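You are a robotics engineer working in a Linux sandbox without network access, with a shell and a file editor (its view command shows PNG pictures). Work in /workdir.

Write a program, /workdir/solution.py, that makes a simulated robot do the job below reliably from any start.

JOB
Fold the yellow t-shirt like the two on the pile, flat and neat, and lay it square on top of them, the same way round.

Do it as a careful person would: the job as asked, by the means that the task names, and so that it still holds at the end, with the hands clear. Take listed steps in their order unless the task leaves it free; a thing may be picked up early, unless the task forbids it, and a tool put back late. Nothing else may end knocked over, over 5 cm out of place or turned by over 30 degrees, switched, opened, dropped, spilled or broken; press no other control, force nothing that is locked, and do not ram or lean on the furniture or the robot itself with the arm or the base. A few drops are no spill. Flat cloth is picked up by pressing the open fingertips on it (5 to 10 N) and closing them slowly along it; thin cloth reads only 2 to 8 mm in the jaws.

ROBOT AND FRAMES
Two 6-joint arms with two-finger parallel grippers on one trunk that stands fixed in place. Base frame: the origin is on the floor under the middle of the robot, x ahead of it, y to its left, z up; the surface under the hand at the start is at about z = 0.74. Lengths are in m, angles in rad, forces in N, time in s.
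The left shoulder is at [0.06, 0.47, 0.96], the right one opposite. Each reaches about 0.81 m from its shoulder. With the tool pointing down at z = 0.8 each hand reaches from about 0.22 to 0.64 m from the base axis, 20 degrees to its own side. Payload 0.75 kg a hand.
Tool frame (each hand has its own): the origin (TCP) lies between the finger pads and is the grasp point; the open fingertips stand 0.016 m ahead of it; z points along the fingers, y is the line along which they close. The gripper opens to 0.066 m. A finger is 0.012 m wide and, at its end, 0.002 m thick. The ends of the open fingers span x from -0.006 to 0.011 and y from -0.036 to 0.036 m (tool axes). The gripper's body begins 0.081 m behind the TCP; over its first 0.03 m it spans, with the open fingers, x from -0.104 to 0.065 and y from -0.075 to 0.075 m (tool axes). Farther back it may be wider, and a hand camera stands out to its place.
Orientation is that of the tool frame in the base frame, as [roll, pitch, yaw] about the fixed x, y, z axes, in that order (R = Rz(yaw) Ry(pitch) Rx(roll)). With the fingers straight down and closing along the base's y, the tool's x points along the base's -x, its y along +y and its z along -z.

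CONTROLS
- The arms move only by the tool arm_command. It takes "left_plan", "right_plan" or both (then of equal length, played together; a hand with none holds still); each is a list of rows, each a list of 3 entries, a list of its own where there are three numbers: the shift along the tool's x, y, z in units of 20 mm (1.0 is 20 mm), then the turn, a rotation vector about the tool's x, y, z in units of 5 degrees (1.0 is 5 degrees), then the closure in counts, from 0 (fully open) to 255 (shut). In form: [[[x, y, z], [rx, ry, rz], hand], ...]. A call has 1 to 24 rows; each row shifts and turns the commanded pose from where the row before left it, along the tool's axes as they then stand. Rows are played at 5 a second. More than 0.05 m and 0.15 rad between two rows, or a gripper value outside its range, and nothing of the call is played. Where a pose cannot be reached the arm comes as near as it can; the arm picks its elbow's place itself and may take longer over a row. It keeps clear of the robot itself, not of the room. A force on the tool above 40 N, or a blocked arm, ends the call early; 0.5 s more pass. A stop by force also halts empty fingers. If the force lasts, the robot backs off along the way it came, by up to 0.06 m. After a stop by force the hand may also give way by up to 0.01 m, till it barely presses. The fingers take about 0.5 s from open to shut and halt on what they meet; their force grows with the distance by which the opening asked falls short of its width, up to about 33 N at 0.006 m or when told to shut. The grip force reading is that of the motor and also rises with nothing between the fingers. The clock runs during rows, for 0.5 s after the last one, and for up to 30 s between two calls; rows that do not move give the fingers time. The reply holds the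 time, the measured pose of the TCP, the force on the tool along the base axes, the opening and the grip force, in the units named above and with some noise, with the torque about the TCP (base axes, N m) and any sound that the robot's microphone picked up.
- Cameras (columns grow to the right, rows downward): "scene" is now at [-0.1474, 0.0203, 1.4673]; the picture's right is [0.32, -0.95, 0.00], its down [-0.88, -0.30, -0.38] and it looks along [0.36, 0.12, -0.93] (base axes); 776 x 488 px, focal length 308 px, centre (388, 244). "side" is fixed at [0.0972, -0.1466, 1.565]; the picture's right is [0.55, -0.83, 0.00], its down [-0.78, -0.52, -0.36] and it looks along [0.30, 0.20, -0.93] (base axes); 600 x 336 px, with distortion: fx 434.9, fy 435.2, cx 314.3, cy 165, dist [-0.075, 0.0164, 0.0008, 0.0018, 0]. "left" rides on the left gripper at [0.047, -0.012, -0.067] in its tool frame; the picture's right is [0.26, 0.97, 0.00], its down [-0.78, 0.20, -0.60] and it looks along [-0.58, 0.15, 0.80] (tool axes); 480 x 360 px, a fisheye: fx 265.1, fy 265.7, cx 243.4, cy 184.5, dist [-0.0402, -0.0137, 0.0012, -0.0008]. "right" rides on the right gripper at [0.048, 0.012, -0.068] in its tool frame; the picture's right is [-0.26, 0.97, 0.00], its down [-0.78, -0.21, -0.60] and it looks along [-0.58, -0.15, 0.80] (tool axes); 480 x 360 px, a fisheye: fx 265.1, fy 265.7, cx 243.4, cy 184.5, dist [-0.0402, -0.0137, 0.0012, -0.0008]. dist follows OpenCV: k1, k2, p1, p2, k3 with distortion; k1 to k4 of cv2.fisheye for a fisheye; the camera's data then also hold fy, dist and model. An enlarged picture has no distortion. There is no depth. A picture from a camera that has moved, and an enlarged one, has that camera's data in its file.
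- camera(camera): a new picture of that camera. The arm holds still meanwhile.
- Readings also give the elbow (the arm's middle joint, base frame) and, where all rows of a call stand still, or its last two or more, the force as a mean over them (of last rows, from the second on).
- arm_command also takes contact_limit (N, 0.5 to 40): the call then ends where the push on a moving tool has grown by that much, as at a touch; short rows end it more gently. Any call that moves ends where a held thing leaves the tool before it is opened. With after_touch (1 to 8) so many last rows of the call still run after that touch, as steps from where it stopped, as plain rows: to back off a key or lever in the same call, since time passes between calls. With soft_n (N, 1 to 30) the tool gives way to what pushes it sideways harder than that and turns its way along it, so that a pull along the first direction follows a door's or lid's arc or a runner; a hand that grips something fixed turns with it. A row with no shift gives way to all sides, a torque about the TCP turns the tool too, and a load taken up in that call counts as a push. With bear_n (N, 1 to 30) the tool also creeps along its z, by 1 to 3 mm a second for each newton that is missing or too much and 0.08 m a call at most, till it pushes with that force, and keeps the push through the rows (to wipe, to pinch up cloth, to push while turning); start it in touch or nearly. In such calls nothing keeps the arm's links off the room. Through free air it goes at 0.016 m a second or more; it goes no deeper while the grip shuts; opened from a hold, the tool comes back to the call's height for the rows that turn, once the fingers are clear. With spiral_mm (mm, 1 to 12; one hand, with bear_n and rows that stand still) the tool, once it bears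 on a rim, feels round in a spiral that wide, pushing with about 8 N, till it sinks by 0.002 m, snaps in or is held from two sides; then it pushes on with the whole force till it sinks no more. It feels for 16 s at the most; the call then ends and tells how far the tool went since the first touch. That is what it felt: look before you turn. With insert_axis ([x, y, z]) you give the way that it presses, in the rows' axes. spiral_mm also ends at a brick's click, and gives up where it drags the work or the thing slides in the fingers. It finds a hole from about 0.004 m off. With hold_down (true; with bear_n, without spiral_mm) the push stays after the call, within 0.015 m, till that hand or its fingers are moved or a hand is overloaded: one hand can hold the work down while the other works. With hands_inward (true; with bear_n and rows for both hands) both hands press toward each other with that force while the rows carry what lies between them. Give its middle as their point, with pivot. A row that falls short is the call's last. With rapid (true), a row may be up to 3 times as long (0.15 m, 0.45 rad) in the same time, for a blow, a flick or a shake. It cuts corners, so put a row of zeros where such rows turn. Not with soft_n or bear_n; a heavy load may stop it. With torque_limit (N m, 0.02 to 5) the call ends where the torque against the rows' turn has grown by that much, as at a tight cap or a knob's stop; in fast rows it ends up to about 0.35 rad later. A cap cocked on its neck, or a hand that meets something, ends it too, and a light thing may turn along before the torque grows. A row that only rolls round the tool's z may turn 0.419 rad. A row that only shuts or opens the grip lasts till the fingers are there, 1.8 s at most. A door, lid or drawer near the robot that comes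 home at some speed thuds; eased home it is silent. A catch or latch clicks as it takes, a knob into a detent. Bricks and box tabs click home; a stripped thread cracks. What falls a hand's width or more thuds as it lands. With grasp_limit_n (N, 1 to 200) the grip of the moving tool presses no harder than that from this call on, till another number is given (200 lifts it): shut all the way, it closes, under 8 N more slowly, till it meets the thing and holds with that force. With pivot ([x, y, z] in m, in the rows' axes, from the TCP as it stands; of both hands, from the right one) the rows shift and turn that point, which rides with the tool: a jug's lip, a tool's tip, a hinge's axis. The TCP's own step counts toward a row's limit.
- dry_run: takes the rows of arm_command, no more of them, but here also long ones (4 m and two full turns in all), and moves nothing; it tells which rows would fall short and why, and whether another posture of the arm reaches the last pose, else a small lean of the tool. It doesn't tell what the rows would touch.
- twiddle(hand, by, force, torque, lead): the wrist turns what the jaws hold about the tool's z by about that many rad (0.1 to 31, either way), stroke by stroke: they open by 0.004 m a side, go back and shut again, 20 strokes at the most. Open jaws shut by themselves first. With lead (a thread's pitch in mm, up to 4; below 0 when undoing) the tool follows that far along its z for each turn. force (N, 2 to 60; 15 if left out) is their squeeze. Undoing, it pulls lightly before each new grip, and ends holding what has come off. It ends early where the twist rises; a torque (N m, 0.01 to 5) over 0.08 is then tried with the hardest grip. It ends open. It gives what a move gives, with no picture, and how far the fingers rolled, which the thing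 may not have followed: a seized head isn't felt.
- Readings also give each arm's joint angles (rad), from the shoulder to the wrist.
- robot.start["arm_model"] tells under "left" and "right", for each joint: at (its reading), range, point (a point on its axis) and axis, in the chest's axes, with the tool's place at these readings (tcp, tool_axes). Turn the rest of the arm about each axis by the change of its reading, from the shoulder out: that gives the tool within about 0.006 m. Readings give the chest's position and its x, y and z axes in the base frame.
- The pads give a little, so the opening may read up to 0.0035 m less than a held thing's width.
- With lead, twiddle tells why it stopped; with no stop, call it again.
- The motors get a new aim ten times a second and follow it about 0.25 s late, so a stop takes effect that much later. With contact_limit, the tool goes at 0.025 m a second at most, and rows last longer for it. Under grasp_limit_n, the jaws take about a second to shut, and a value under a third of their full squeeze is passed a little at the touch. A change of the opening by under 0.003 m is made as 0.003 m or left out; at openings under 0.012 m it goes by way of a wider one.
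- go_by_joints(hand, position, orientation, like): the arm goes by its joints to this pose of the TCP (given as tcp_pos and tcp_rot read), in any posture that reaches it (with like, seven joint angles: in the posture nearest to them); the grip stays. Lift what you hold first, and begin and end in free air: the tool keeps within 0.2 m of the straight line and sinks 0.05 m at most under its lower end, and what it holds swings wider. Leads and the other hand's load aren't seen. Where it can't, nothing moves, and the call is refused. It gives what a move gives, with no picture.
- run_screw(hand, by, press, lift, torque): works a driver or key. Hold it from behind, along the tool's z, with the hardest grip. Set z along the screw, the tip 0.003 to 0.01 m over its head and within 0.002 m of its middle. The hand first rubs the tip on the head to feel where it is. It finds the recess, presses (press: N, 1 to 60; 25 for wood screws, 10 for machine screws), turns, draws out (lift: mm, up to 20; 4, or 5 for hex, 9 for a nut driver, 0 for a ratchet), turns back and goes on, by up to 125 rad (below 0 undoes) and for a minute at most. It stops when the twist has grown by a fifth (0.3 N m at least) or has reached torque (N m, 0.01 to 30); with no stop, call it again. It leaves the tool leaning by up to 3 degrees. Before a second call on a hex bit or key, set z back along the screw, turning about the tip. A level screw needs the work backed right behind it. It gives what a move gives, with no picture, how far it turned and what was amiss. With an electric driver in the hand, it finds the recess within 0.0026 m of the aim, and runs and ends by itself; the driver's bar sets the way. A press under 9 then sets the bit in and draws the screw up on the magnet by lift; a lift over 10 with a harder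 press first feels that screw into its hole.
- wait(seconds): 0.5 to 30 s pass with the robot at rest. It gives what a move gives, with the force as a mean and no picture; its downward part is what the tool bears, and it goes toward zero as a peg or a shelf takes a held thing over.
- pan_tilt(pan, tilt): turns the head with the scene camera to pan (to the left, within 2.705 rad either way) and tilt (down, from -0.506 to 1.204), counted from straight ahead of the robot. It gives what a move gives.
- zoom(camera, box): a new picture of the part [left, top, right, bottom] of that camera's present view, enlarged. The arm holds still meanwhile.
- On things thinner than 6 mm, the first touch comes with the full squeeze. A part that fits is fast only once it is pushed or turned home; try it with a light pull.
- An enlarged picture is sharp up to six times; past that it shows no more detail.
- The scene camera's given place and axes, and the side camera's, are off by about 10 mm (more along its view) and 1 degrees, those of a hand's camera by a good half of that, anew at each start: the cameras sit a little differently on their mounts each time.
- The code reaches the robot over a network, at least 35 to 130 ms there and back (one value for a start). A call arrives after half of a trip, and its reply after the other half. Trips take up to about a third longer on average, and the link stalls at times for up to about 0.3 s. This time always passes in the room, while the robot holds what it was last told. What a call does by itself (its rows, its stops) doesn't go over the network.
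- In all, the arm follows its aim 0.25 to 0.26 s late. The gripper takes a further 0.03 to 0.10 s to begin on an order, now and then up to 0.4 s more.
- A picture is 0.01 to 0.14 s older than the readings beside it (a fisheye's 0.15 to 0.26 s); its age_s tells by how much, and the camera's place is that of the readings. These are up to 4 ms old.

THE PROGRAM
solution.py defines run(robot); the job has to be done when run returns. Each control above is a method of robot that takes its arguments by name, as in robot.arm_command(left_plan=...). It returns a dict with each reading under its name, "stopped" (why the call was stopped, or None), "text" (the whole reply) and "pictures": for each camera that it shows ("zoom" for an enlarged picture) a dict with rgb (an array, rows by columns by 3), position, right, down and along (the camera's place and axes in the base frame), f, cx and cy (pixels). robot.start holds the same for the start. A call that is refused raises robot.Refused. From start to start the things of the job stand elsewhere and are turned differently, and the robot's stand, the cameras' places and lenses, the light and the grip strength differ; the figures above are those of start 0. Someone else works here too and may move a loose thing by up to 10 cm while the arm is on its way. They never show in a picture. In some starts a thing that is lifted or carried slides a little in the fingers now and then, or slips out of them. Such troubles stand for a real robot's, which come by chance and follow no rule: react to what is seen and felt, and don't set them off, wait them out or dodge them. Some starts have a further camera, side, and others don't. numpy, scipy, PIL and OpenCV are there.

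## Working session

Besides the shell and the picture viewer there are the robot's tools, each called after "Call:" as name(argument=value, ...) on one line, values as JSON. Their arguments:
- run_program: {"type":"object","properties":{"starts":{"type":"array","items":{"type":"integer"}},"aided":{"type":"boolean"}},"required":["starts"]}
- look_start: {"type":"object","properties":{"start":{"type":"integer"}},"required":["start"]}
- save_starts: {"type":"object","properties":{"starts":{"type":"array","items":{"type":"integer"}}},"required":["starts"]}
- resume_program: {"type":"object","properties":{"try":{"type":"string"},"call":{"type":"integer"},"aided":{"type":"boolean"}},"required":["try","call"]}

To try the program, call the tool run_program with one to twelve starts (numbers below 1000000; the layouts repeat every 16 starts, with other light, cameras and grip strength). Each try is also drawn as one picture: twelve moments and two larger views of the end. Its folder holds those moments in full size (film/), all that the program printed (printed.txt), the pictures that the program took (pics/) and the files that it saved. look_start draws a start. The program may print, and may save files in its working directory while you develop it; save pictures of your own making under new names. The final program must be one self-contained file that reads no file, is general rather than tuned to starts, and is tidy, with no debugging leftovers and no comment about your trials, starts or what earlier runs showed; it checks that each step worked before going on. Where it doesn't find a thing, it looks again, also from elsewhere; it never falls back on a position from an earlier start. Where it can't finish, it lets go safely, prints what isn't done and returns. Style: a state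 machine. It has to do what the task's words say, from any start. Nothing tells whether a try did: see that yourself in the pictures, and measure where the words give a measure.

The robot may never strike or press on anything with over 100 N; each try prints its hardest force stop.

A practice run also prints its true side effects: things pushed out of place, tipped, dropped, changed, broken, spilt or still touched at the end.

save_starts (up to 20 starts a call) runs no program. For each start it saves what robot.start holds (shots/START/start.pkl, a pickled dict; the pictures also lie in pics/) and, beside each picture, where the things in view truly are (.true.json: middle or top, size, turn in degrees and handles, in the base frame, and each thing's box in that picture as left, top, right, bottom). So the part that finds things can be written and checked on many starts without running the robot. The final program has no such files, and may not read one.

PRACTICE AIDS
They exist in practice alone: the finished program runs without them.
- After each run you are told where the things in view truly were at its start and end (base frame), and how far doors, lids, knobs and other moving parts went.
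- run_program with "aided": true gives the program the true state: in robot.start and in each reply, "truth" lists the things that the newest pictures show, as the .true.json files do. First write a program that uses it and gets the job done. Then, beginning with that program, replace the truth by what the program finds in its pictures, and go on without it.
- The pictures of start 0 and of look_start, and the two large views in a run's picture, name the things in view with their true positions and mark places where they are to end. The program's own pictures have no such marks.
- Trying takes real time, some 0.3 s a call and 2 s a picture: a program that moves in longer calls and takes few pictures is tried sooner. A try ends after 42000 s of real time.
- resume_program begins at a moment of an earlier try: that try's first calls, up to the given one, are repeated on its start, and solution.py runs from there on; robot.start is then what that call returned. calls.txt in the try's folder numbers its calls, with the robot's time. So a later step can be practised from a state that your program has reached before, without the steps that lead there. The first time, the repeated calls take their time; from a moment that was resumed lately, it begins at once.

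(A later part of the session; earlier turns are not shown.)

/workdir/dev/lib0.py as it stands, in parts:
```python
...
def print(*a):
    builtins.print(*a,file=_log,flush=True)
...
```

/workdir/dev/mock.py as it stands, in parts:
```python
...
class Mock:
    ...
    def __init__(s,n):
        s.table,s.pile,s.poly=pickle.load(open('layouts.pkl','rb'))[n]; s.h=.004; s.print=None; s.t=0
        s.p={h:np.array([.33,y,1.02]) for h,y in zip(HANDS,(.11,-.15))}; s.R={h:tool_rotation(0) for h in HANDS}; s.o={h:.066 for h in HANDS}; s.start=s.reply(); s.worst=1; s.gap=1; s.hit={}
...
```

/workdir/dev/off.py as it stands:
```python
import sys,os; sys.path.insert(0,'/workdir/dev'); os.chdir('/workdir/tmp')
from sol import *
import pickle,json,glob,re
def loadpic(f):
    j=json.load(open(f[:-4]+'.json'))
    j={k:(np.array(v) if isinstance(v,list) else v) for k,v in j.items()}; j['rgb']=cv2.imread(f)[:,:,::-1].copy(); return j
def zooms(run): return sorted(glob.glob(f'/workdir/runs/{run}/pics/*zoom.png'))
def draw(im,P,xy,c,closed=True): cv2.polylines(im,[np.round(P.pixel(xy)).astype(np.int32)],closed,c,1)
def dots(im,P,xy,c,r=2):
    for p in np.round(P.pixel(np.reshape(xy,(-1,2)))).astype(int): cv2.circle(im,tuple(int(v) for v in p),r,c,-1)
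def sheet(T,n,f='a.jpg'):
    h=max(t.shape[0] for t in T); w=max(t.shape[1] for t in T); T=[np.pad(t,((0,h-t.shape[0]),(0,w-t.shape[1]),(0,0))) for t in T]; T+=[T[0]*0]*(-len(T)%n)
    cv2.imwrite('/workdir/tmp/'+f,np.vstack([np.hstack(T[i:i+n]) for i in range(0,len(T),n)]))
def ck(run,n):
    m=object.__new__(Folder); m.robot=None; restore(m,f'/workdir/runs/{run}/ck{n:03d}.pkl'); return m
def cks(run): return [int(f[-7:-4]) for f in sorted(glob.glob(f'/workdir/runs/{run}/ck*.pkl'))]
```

View /workdir/tmp/a.jpg

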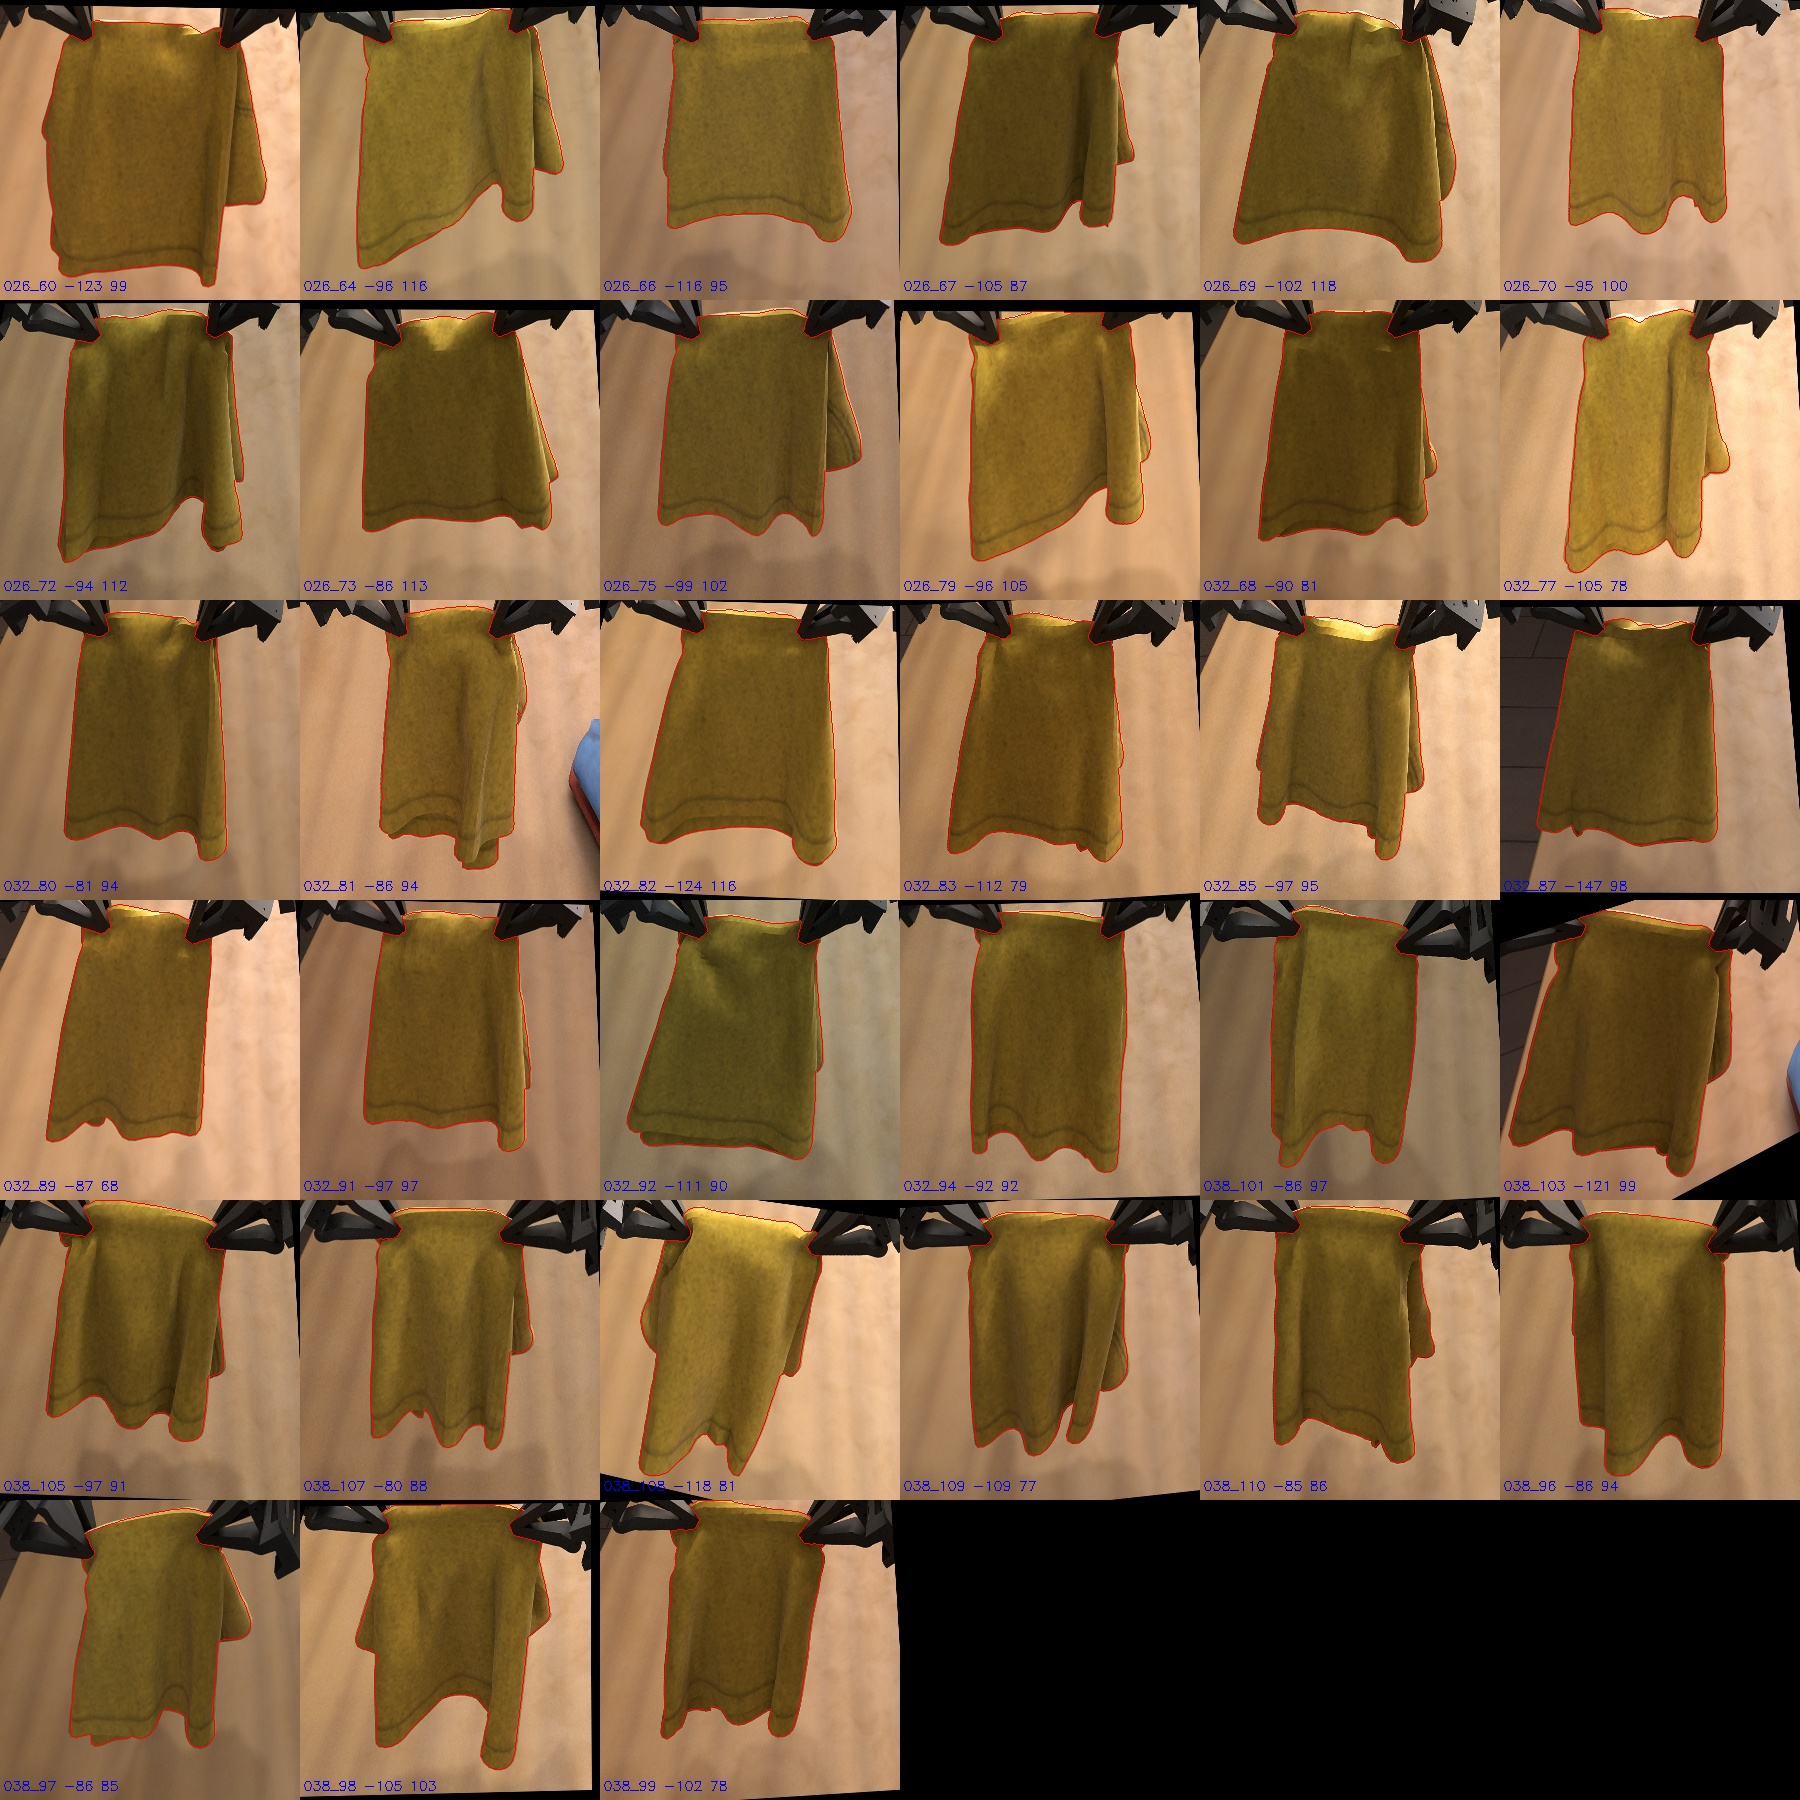

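```bash
cd /workdir; cat > tmp/l.py <<'E'
import sys; sys.path.insert(0,'/workdir/dev')
from off import *
Ls=pickle.load(open('layouts.pkl','rb')); T=[]
for n in range(16):
    t,p,h=Ls[n]; im=np.full((400,460,3),255,np.uint8)
    px=lambda xy:np.round(np.c_[230-np.asarray(xy)[:,1]*300,380-np.asarray(xy)[:,0]*300]).astype(np.int32)
    cv2.fillPoly(im,[px(t)],(150,200,230)); cv2.fillPoly(im,[px(p)],(200,100,50)); cv2.fillPoly(im,[px(h)],(0,210,230))
    for s in (.47,-.47): cv2.circle(im,tuple(int(v) for v in px([[.06,s]])[0]),int(.73*300),(0,0,255),1)
    cv2.line(im,(0,380-52),(460,380-52),(0,0,0),1); cv2.putText(im,str(n),(5,20),0,.7,(0,0,0),2); T.append(im)
    if n==10: print(t,p.mean(0),h.mean(0))
sheet(T,4)
E
python3 tmp/l.py; ls runs | grep -E "start(10|26|42|58|74|90|106)$"; ls shots/106 shots/106/pics; cat shots/106/pics/*scene*.true.json | head -50
```

```text
[[ 1.143 -0.673]
 [ 0.567 -0.673]
 [ 0.435 -0.621]
 [ 0.231 -0.425]
 [ 0.223 -0.409]
 [ 0.219 -0.197]
 [ 0.227 -0.181]
 [ 0.639  0.239]
 [ 0.655  0.247]
 [ 0.687  0.247]
 [ 0.727  0.219]
 [ 1.135 -0.177]
 [ 1.143 -0.193]] [ 0.356 -0.333] [ 0.521 -0.116]
005_start10
shots/106:
pics
start.pkl

shots/106/pics:
000_left.json
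000_left.png
000_left.true.json
000_right.json
000_right.png
000_right.true.json
000_scene.json
000_scene.png
000_scene.true.json
000_side.json
000_side.png
000_side.true.json
{"time_s": 0.0, "things": [{"name": "yellow t-shirt", "centre": [0.506, -0.108, 0.763], "corners": [[0.4, -0.044, 0.754], [0.433, -0.195, 0.764], [0.536, -0.209, 0.743], [0.598, -0.029, 0.745]], "top_z": 0.8, "own_corners": [[0.456, -0.032, 0.742], [0.426, -0.118, 0.755], [0.444, -0.191, 0.751], [0.589, -0.039, 0.741]], "lies_open": 0.24, "neck": [0.513, -0.22, 0.755], "box": [387, 190, 473, 259]}, {"name": "folded blue t-shirt", "centre": [0.356, -0.332, 0.77], "size": [0.18, 0.199, 0.02], "yaw": -130.0, "tilt": 0, "foot_top_z": [0.76, 0.781], "box": [482, 234, 580, 316]}, {"name": "folded red t-shirt", "centre": [0.365, -0.331, 0.75], "size": [0.18, 0.199, 0.02], "yaw": -133.0, "tilt": 0, "foot_top_z": [0.737, 0.762], "box": [479, 242, 541, 316]}]}
```

View /workdir/tmp/a.jpg

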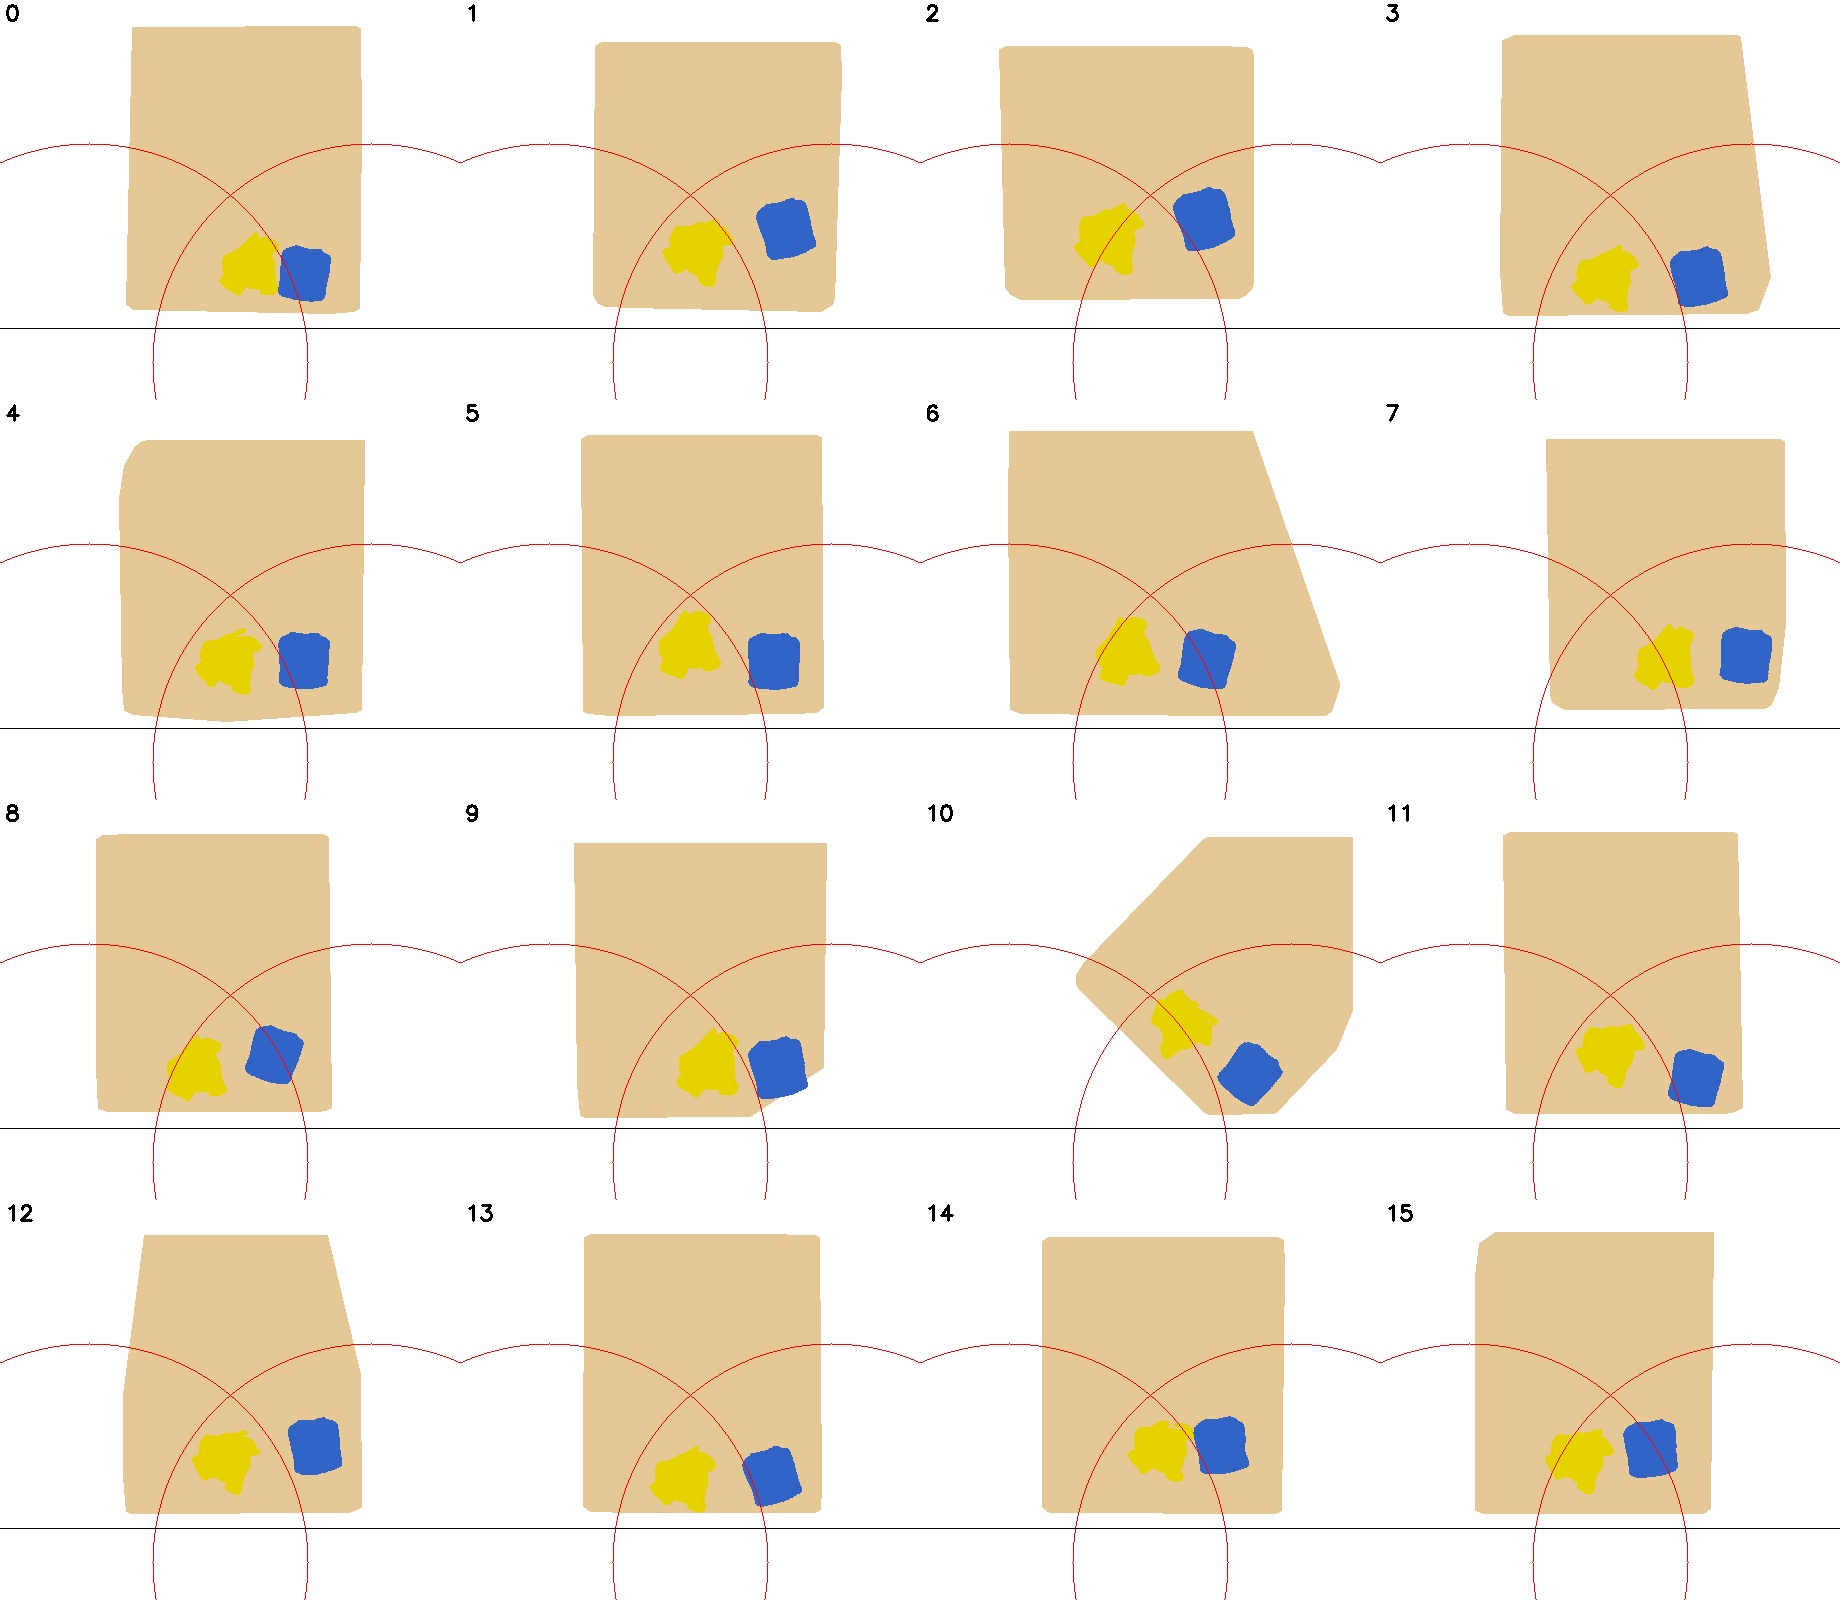

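```bash
cd /workdir; wc -l dev/src/*
```

```text
  300 dev/src/a_base.py
  107 dev/src/b_camera.py
  120 dev/src/c_scene.py
  174 dev/src/d_shirt.py
  204 dev/src/e_plan.py
  530 dev/src/f_machine.py
   89 dev/src/z_debug.py
 1524 total
```

```bash
cd /workdir; cat dev/src/a_base.py
```

```text
"""Spread a crumpled t-shirt, fold it like the shirts on the pile and lay it on top of them.

The shirt is hung from two far ends till it falls open, and laid face up. Both hands then take it
along one of its two long creases and lay it down in a zigzag, which tucks both sides and sleeves
under. This strip is lifted by its middle, so that it hangs folded in half, and laid on the pile.
A pile that not both hands can reach is slid nearer first, and back at the end. Each step starts
from a new picture, and each result is measured before the next step begins.
"""
import itertools
from collections import namedtuple

import cv2
import numpy as np
from scipy import ndimage
from scipy.optimize import least_squares
from scipy.spatial import cKDTree
from scipy.spatial.transform import Rotation
from scipy.stats import siegelslopes

HANDS = ("left", "right")
UP = np.array([0.0, 0.0, 1.0])
TABLE_Z = 0.74
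PILE_HEIGHT, PACKET_HEIGHT = 0.04, 0.032     # of the two shirts on the pile, and of a freshly folded one

# The robot.
SHOULDER = {"left": np.array([0.06, 0.47, 0.96]), "right": np.array([0.06, -0.47, 0.96])}
UPPER_ARM, FOREARM = 0.3058, 0.300
LOWEST_UPPER_ARM = np.radians(9.7)
FINGERTIP = np.array([0.002, 0.0, 0.016])       # from the TCP, tool axes
WRIST = np.array([-0.002, 0.0, -0.2157])        # from the fingertip, tool axes
FULL_OPENING = 0.066
ANY_CLOTH, FOUR_LAYERS = 0.0006, 0.004          # the least openings at which the shut fingers hold so much
DECK_X, DECK_Z = 0.175, 0.84                    # front edge and top of the robot's own deck
STEEPEST_PITCH = 0.8
# Outer points of a hand, from the fingertip in tool axes.
HAND_HULL = np.array([[x, y * side, z] for side in (-1, 1) for x, y, z in (
    (0.018, 0.030, -0.040), (-0.018, 0.030, -0.040), (0.030, 0.045, -0.070), (-0.030, 0.045, -0.070),
    (0.035, 0.075, -0.097), (-0.035, 0.075, -0.097), (0.063, 0.020, -0.076), (0.040, 0.075, -0.130),
    (-0.080, 0.025, -0.100), (-0.125, 0.025, -0.105), (-0.125, 0.025, -0.150), (-0.045, 0.040, -0.216),
    (0.045, 0.040, -0.216))])


class StepFailed(Exception):
    """A step did not work; the state machine lets go and looks again."""


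class NotFound(StepFailed):
    """Something is not in view; the state machine looks again from another pose of the head."""


# ---------------------------------------------------------------- geometry

def unit(v):
    v = np.asarray(v, float)
    return v / np.linalg.norm(v)


def heading(angle):
    return np.array([np.cos(angle), np.sin(angle)])


def angle_of(v):
    return np.arctan2(v[1], v[0])


def left_of(v):
    return np.array([-v[1], v[0]])


def wrap(angle, period=2 * np.pi):
    return (angle + period / 2) % period - period / 2


def at(xy, height):
    """The point that lies so high over a place on the table."""
    return np.array([xy[0], xy[1], TABLE_Z + height])


def depth_in(polygon, points):
    """How far points lie inside a convex polygon (below zero: outside)."""
    edges = np.roll(polygon, -1, axis=0) - polygon
    normals = np.stack([-edges[:, 1], edges[:, 0]], 1) / np.linalg.norm(edges, axis=1)[:, None]
    if (polygon.mean(0) - polygon[0]) @ normals[0] < 0:
        normals = -normals
    return (np.asarray(points)[..., :2] @ normals.T - (polygon * normals).sum(1)).min(-1)


class Frame:
    """Axes on the table: v runs from a garment's collar toward its hem, u across it."""

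    def __init__(self, origin, along):
        self.origin = np.asarray(origin, float)
        self.v = unit(along)
        self.u = left_of(self.v)

    def world(self, uv):
        return self.origin + np.asarray(uv, float) @ np.array([self.u, self.v])

    def local(self, xy):
        return (np.asarray(xy)[..., :2] - self.origin) @ np.array([self.u, self.v]).T


# ---------------------------------------------------------------- reach

def tool_rotation(yaw, pitch=0.0):
    """Fingers down, closing across the heading yaw, and pitched to point along that heading."""
    return Rotation.from_euler("ZY", [yaw, np.pi - pitch])


def azimuth(hand, point):
    return angle_of(np.asarray(point)[:2] - SHOULDER[hand][:2])


def wrist_range(height):
    """How far from the shoulder's axis the wrist gets at a height over the shoulder."""
    straight = np.sqrt(np.maximum((UPPER_ARM + FOREARM - 0.005) ** 2 - height ** 2, 0))
    drop = np.maximum(UPPER_ARM * np.sin(LOWEST_UPPER_ARM) - height, 0)
    bent = UPPER_ARM * np.cos(LOWEST_UPPER_ARM) + np.sqrt(np.maximum(FOREARM ** 2 - drop ** 2, 0))
    return np.minimum(straight, bent)


def reach_margin(hand, tip, rot):
    wrist = tip + rot.apply(WRIST) - SHOULDER[hand]
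    return wrist_range(wrist[..., 2]) - np.hypot(wrist[..., 0], wrist[..., 1])


def longest_tilt(height):
    """The tool's tilt that reaches farthest with the hand still clear of the table."""
    return np.interp(height, [0.0, 0.02, 0.06, 0.25], [STEEPEST_PITCH, 0.9, 1.1, 1.5])


def best_margin(hand, xy, height):
    """The reach to spare at places over the table when the tool tilts as far as it may."""
    tilt = longest_tilt(height)
    wrist_height = TABLE_Z + height - WRIST[2] * np.cos(tilt) - SHOULDER[hand][2]
    limit = wrist_range(wrist_height) - WRIST[2] * np.sin(tilt)
    return limit - np.linalg.norm(np.asarray(xy) - SHOULDER[hand][:2], axis=-1)


def within_reach(hand, tip):
    """A point that lies a little beyond a hand's reach, drawn in toward its shoulder."""
    missing = np.clip(0.003 - best_margin(hand, tip[:2], tip[2] - TABLE_Z), 0.0, 0.03)
    return tip - np.r_[missing * heading(azimuth(hand, tip)), 0.0]


def leaned(hand, tip, rot):
    """The orientation nearest to rot in which the hand reaches tip."""
    if reach_margin(hand, tip, rot) >= 0:
        return rot
    tilt = longest_tilt(tip[2] - TABLE_Z)
    goal = np.r_[heading(azimuth(hand, tip)) * np.sin(tilt), -np.cos(tilt)]
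    fingers = rot.apply(UP)
    turn = unit(np.cross(fingers, goal) + 1e-9) * np.arccos(np.clip(fingers @ goal, -1, 1))
    options = Rotation.from_rotvec(np.linspace(0, 1, 41)[:, None] * turn) * rot
    reached = np.flatnonzero(reach_margin(hand, tip, options) >= 0)
    if not len(reached):
        raise StepFailed(f"the {hand} hand cannot reach {np.round(tip, 3)}")
    return options[int(reached[0])]


def swung(hand, tip, rot):
    """The least turn of rot about the vertical with which the hand reaches tip, or comes nearest to it."""
    turn = wrap(azimuth(hand, tip) - angle_of(rot.apply(UP)))
    options = Rotation.from_rotvec(np.linspace(0, turn, 41)[:, None] * UP) * rot
    return options[int(np.minimum(reach_margin(hand, tip, options), 0.002).argmax())]


def hand_points(tip, rot):
    return tip + rot.apply(HAND_HULL)


def depth_in_deck(points):
    return np.minimum(DECK_X + 0.018 - points[..., 0], DECK_Z + 0.015 - points[..., 2]).max(-1)


def feasible(hand, tip, rot):
    """The orientation nearest to rot in which the hand reaches tip and leans clear of the robot's deck."""
    for lean in np.arange(0, 0.7, 0.03):
        option = leaned(hand, tip, Rotation.from_rotvec([0, lean, 0]) * rot)
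        if depth_in_deck(hand_points(tip, option)) < 0:
            return option
    raise StepFailed(f"the {hand} hand would touch the robot's deck")


def hands_gap(first, second):
    """The free distance between two hands, each given as (tip, rot), along the line between them."""
    a, b = hand_points(*first), hand_points(*second)
    line = unit((b.mean(0) - a.mean(0)) * [1, 1, 0])
    return (b @ line).min() - (a @ line).max()


def forearm_points(hand, tip, rot):
    """Points on the forearm's axis, from the wrist to the elbow, which stands upward."""
    wrist = tip + rot.apply(WRIST)
    way = wrist - SHOULDER[hand]
    along = (UPPER_ARM ** 2 - FOREARM ** 2 + way @ way) / (2 * np.linalg.norm(way))
    rise = np.sqrt(max(UPPER_ARM ** 2 - along ** 2, 0))
    elbow = SHOULDER[hand] + along * unit(way) + rise * unit(UP - way * way[2] / (way @ way))
    return np.linspace(wrist, elbow, 16)


def forearms_gap(poses):
    """How near a forearm's axis comes to the other hand; poses maps both hands to (tip, rot)."""
    return min(cKDTree(forearm_points(one, *poses[one])).query(hand_points(*poses[other]))[0].min()
               for one, other in (HANDS, HANDS[::-1]))


# ---------------------------------------------------------------- arms

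Waypoint = namedtuple("Waypoint", "tip rot opening", defaults=(None, None, None))


class Arms:
    """Moves both hands through fingertip waypoints and keeps track of what they were told."""

    def __init__(self, robot):
        self.robot = robot
        self.reading = robot.start
        self.offset = {hand: np.zeros(3) for hand in HANDS}
        self.aim = {hand: self.measured(hand) for hand in HANDS}

    def shift_readings(self, offsets):
        """Takes into account that the fingertips truly lie beside where they are read."""
        for hand, offset in offsets.items():
            self.offset[hand] = self.offset[hand] + np.r_[offset, 0.0]
            self.aim[hand] = self.aim[hand]._replace(tip=self.aim[hand].tip + np.r_[offset, 0.0])

    def measured(self, hand):
        rot = Rotation.from_euler("xyz", self.reading[f"{hand}_tcp_rot"])
        tip = np.array(self.reading[f"{hand}_tcp_pos"]) + rot.apply(FINGERTIP) + self.offset[hand]
        return Waypoint(tip, rot, self.reading[f"{hand}_opening"])

    def lag(self, hand):
        return self.measured(hand).tip - self.aim[hand].tip

    def height(self, hand):
        return self.measured(hand).tip[2] - TABLE_Z

    def holds(self, hand, least=ANY_CLOTH):
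        return self.aim[hand].opening < 0.001 and self.measured(hand).opening > least

    def span(self):
        return np.linalg.norm(self.measured("left").tip - self.measured("right").tip)

    def move(self, routes, speed=0.24):
        """Routes maps hands to equally many waypoints; what a waypoint leaves out is kept."""
        last = {hand: self.aim[hand] for hand in routes}
        steps = []
        for targets in zip(*routes.values()):
            goal = {hand: Waypoint(*(old if new is None else new for old, new in zip(last[hand], target)))
                    for hand, target in zip(routes, targets)}
            steps += self._between(last, goal, speed * 0.2)
            last = goal
        last = {hand: self.aim[hand] for hand in routes}
        rows = []
        for step in steps:
            goal = {}
            for hand, (tip, rot, opening) in step.items():
                tip = within_reach(hand, tip - self.offset[hand])
                goal[hand] = Waypoint(tip + self.offset[hand], feasible(hand, tip, rot), opening)
            rows += self._between(last, goal, 0.0485)
            last = goal
        for first in range(0, len(rows), 24):
            self._play(rows[first:first + 24])

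    @staticmethod
    def _between(start, goal, longest):
        turns = {hand: (start[hand].rot.inv() * goal[hand].rot).as_rotvec() for hand in goal}
        count = 1
        for hand, turn in turns.items():
            way = np.linalg.norm(goal[hand].tip - start[hand].tip)
            angle = np.linalg.norm(turn)
            count = max(count, (way + 0.016 * angle) / 0.0495, way / longest - 1e-6, angle / 0.147)
        count = int(np.ceil(count))
        return [{hand: Waypoint(start[hand].tip + (goal[hand].tip - start[hand].tip) * share,
                                start[hand].rot * Rotation.from_rotvec(turn * share), goal[hand].opening)
                 for hand, turn in turns.items()} for share in np.arange(1, count + 1) / count]

    def _play(self, rows):
        plans = {}
        for hand in rows[0]:
            plan, old = [], self.aim[hand]
            for new in (row[hand] for row in rows):
                shift = new.tip - new.rot.apply(FINGERTIP) - old.tip + old.rot.apply(FINGERTIP)
                closure = np.clip(255 * (1 - new.opening / FULL_OPENING), 0, 255)
                plan.append([(old.rot.inv().apply(shift) / 0.02).tolist(),
                             ((old.rot.inv() * new.rot).as_rotvec() / np.radians(5)).tolist(), int(closure)])
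                old = new
            plans[f"{hand}_plan"] = plan
        self.reading = self.robot.arm_command(**plans)
        self.aim.update(rows[-1])
        log_move(self, rows)  #D
        missing = max(np.linalg.norm(self.lag(hand)) for hand in rows[0])
        if self.reading["stopped"] or "short by" in self.reading["text"] or missing > 0.05:
            log("   TEXT", [l for l in self.reading["text"].splitlines() if not l.startswith(("left", "right_", "right j", "chest", "head")) or "reach" in l])  #D
            for hand in rows[0]:
                reached = self.measured(hand)
                self.aim[hand] = reached if reached.opening > 0.009 else reached._replace(opening=self.aim[hand].opening)
            if self.reading["stopped"] or missing > 0.025:
                raise StepFailed(self.reading["stopped"] or "a hand fell short of its way")
```

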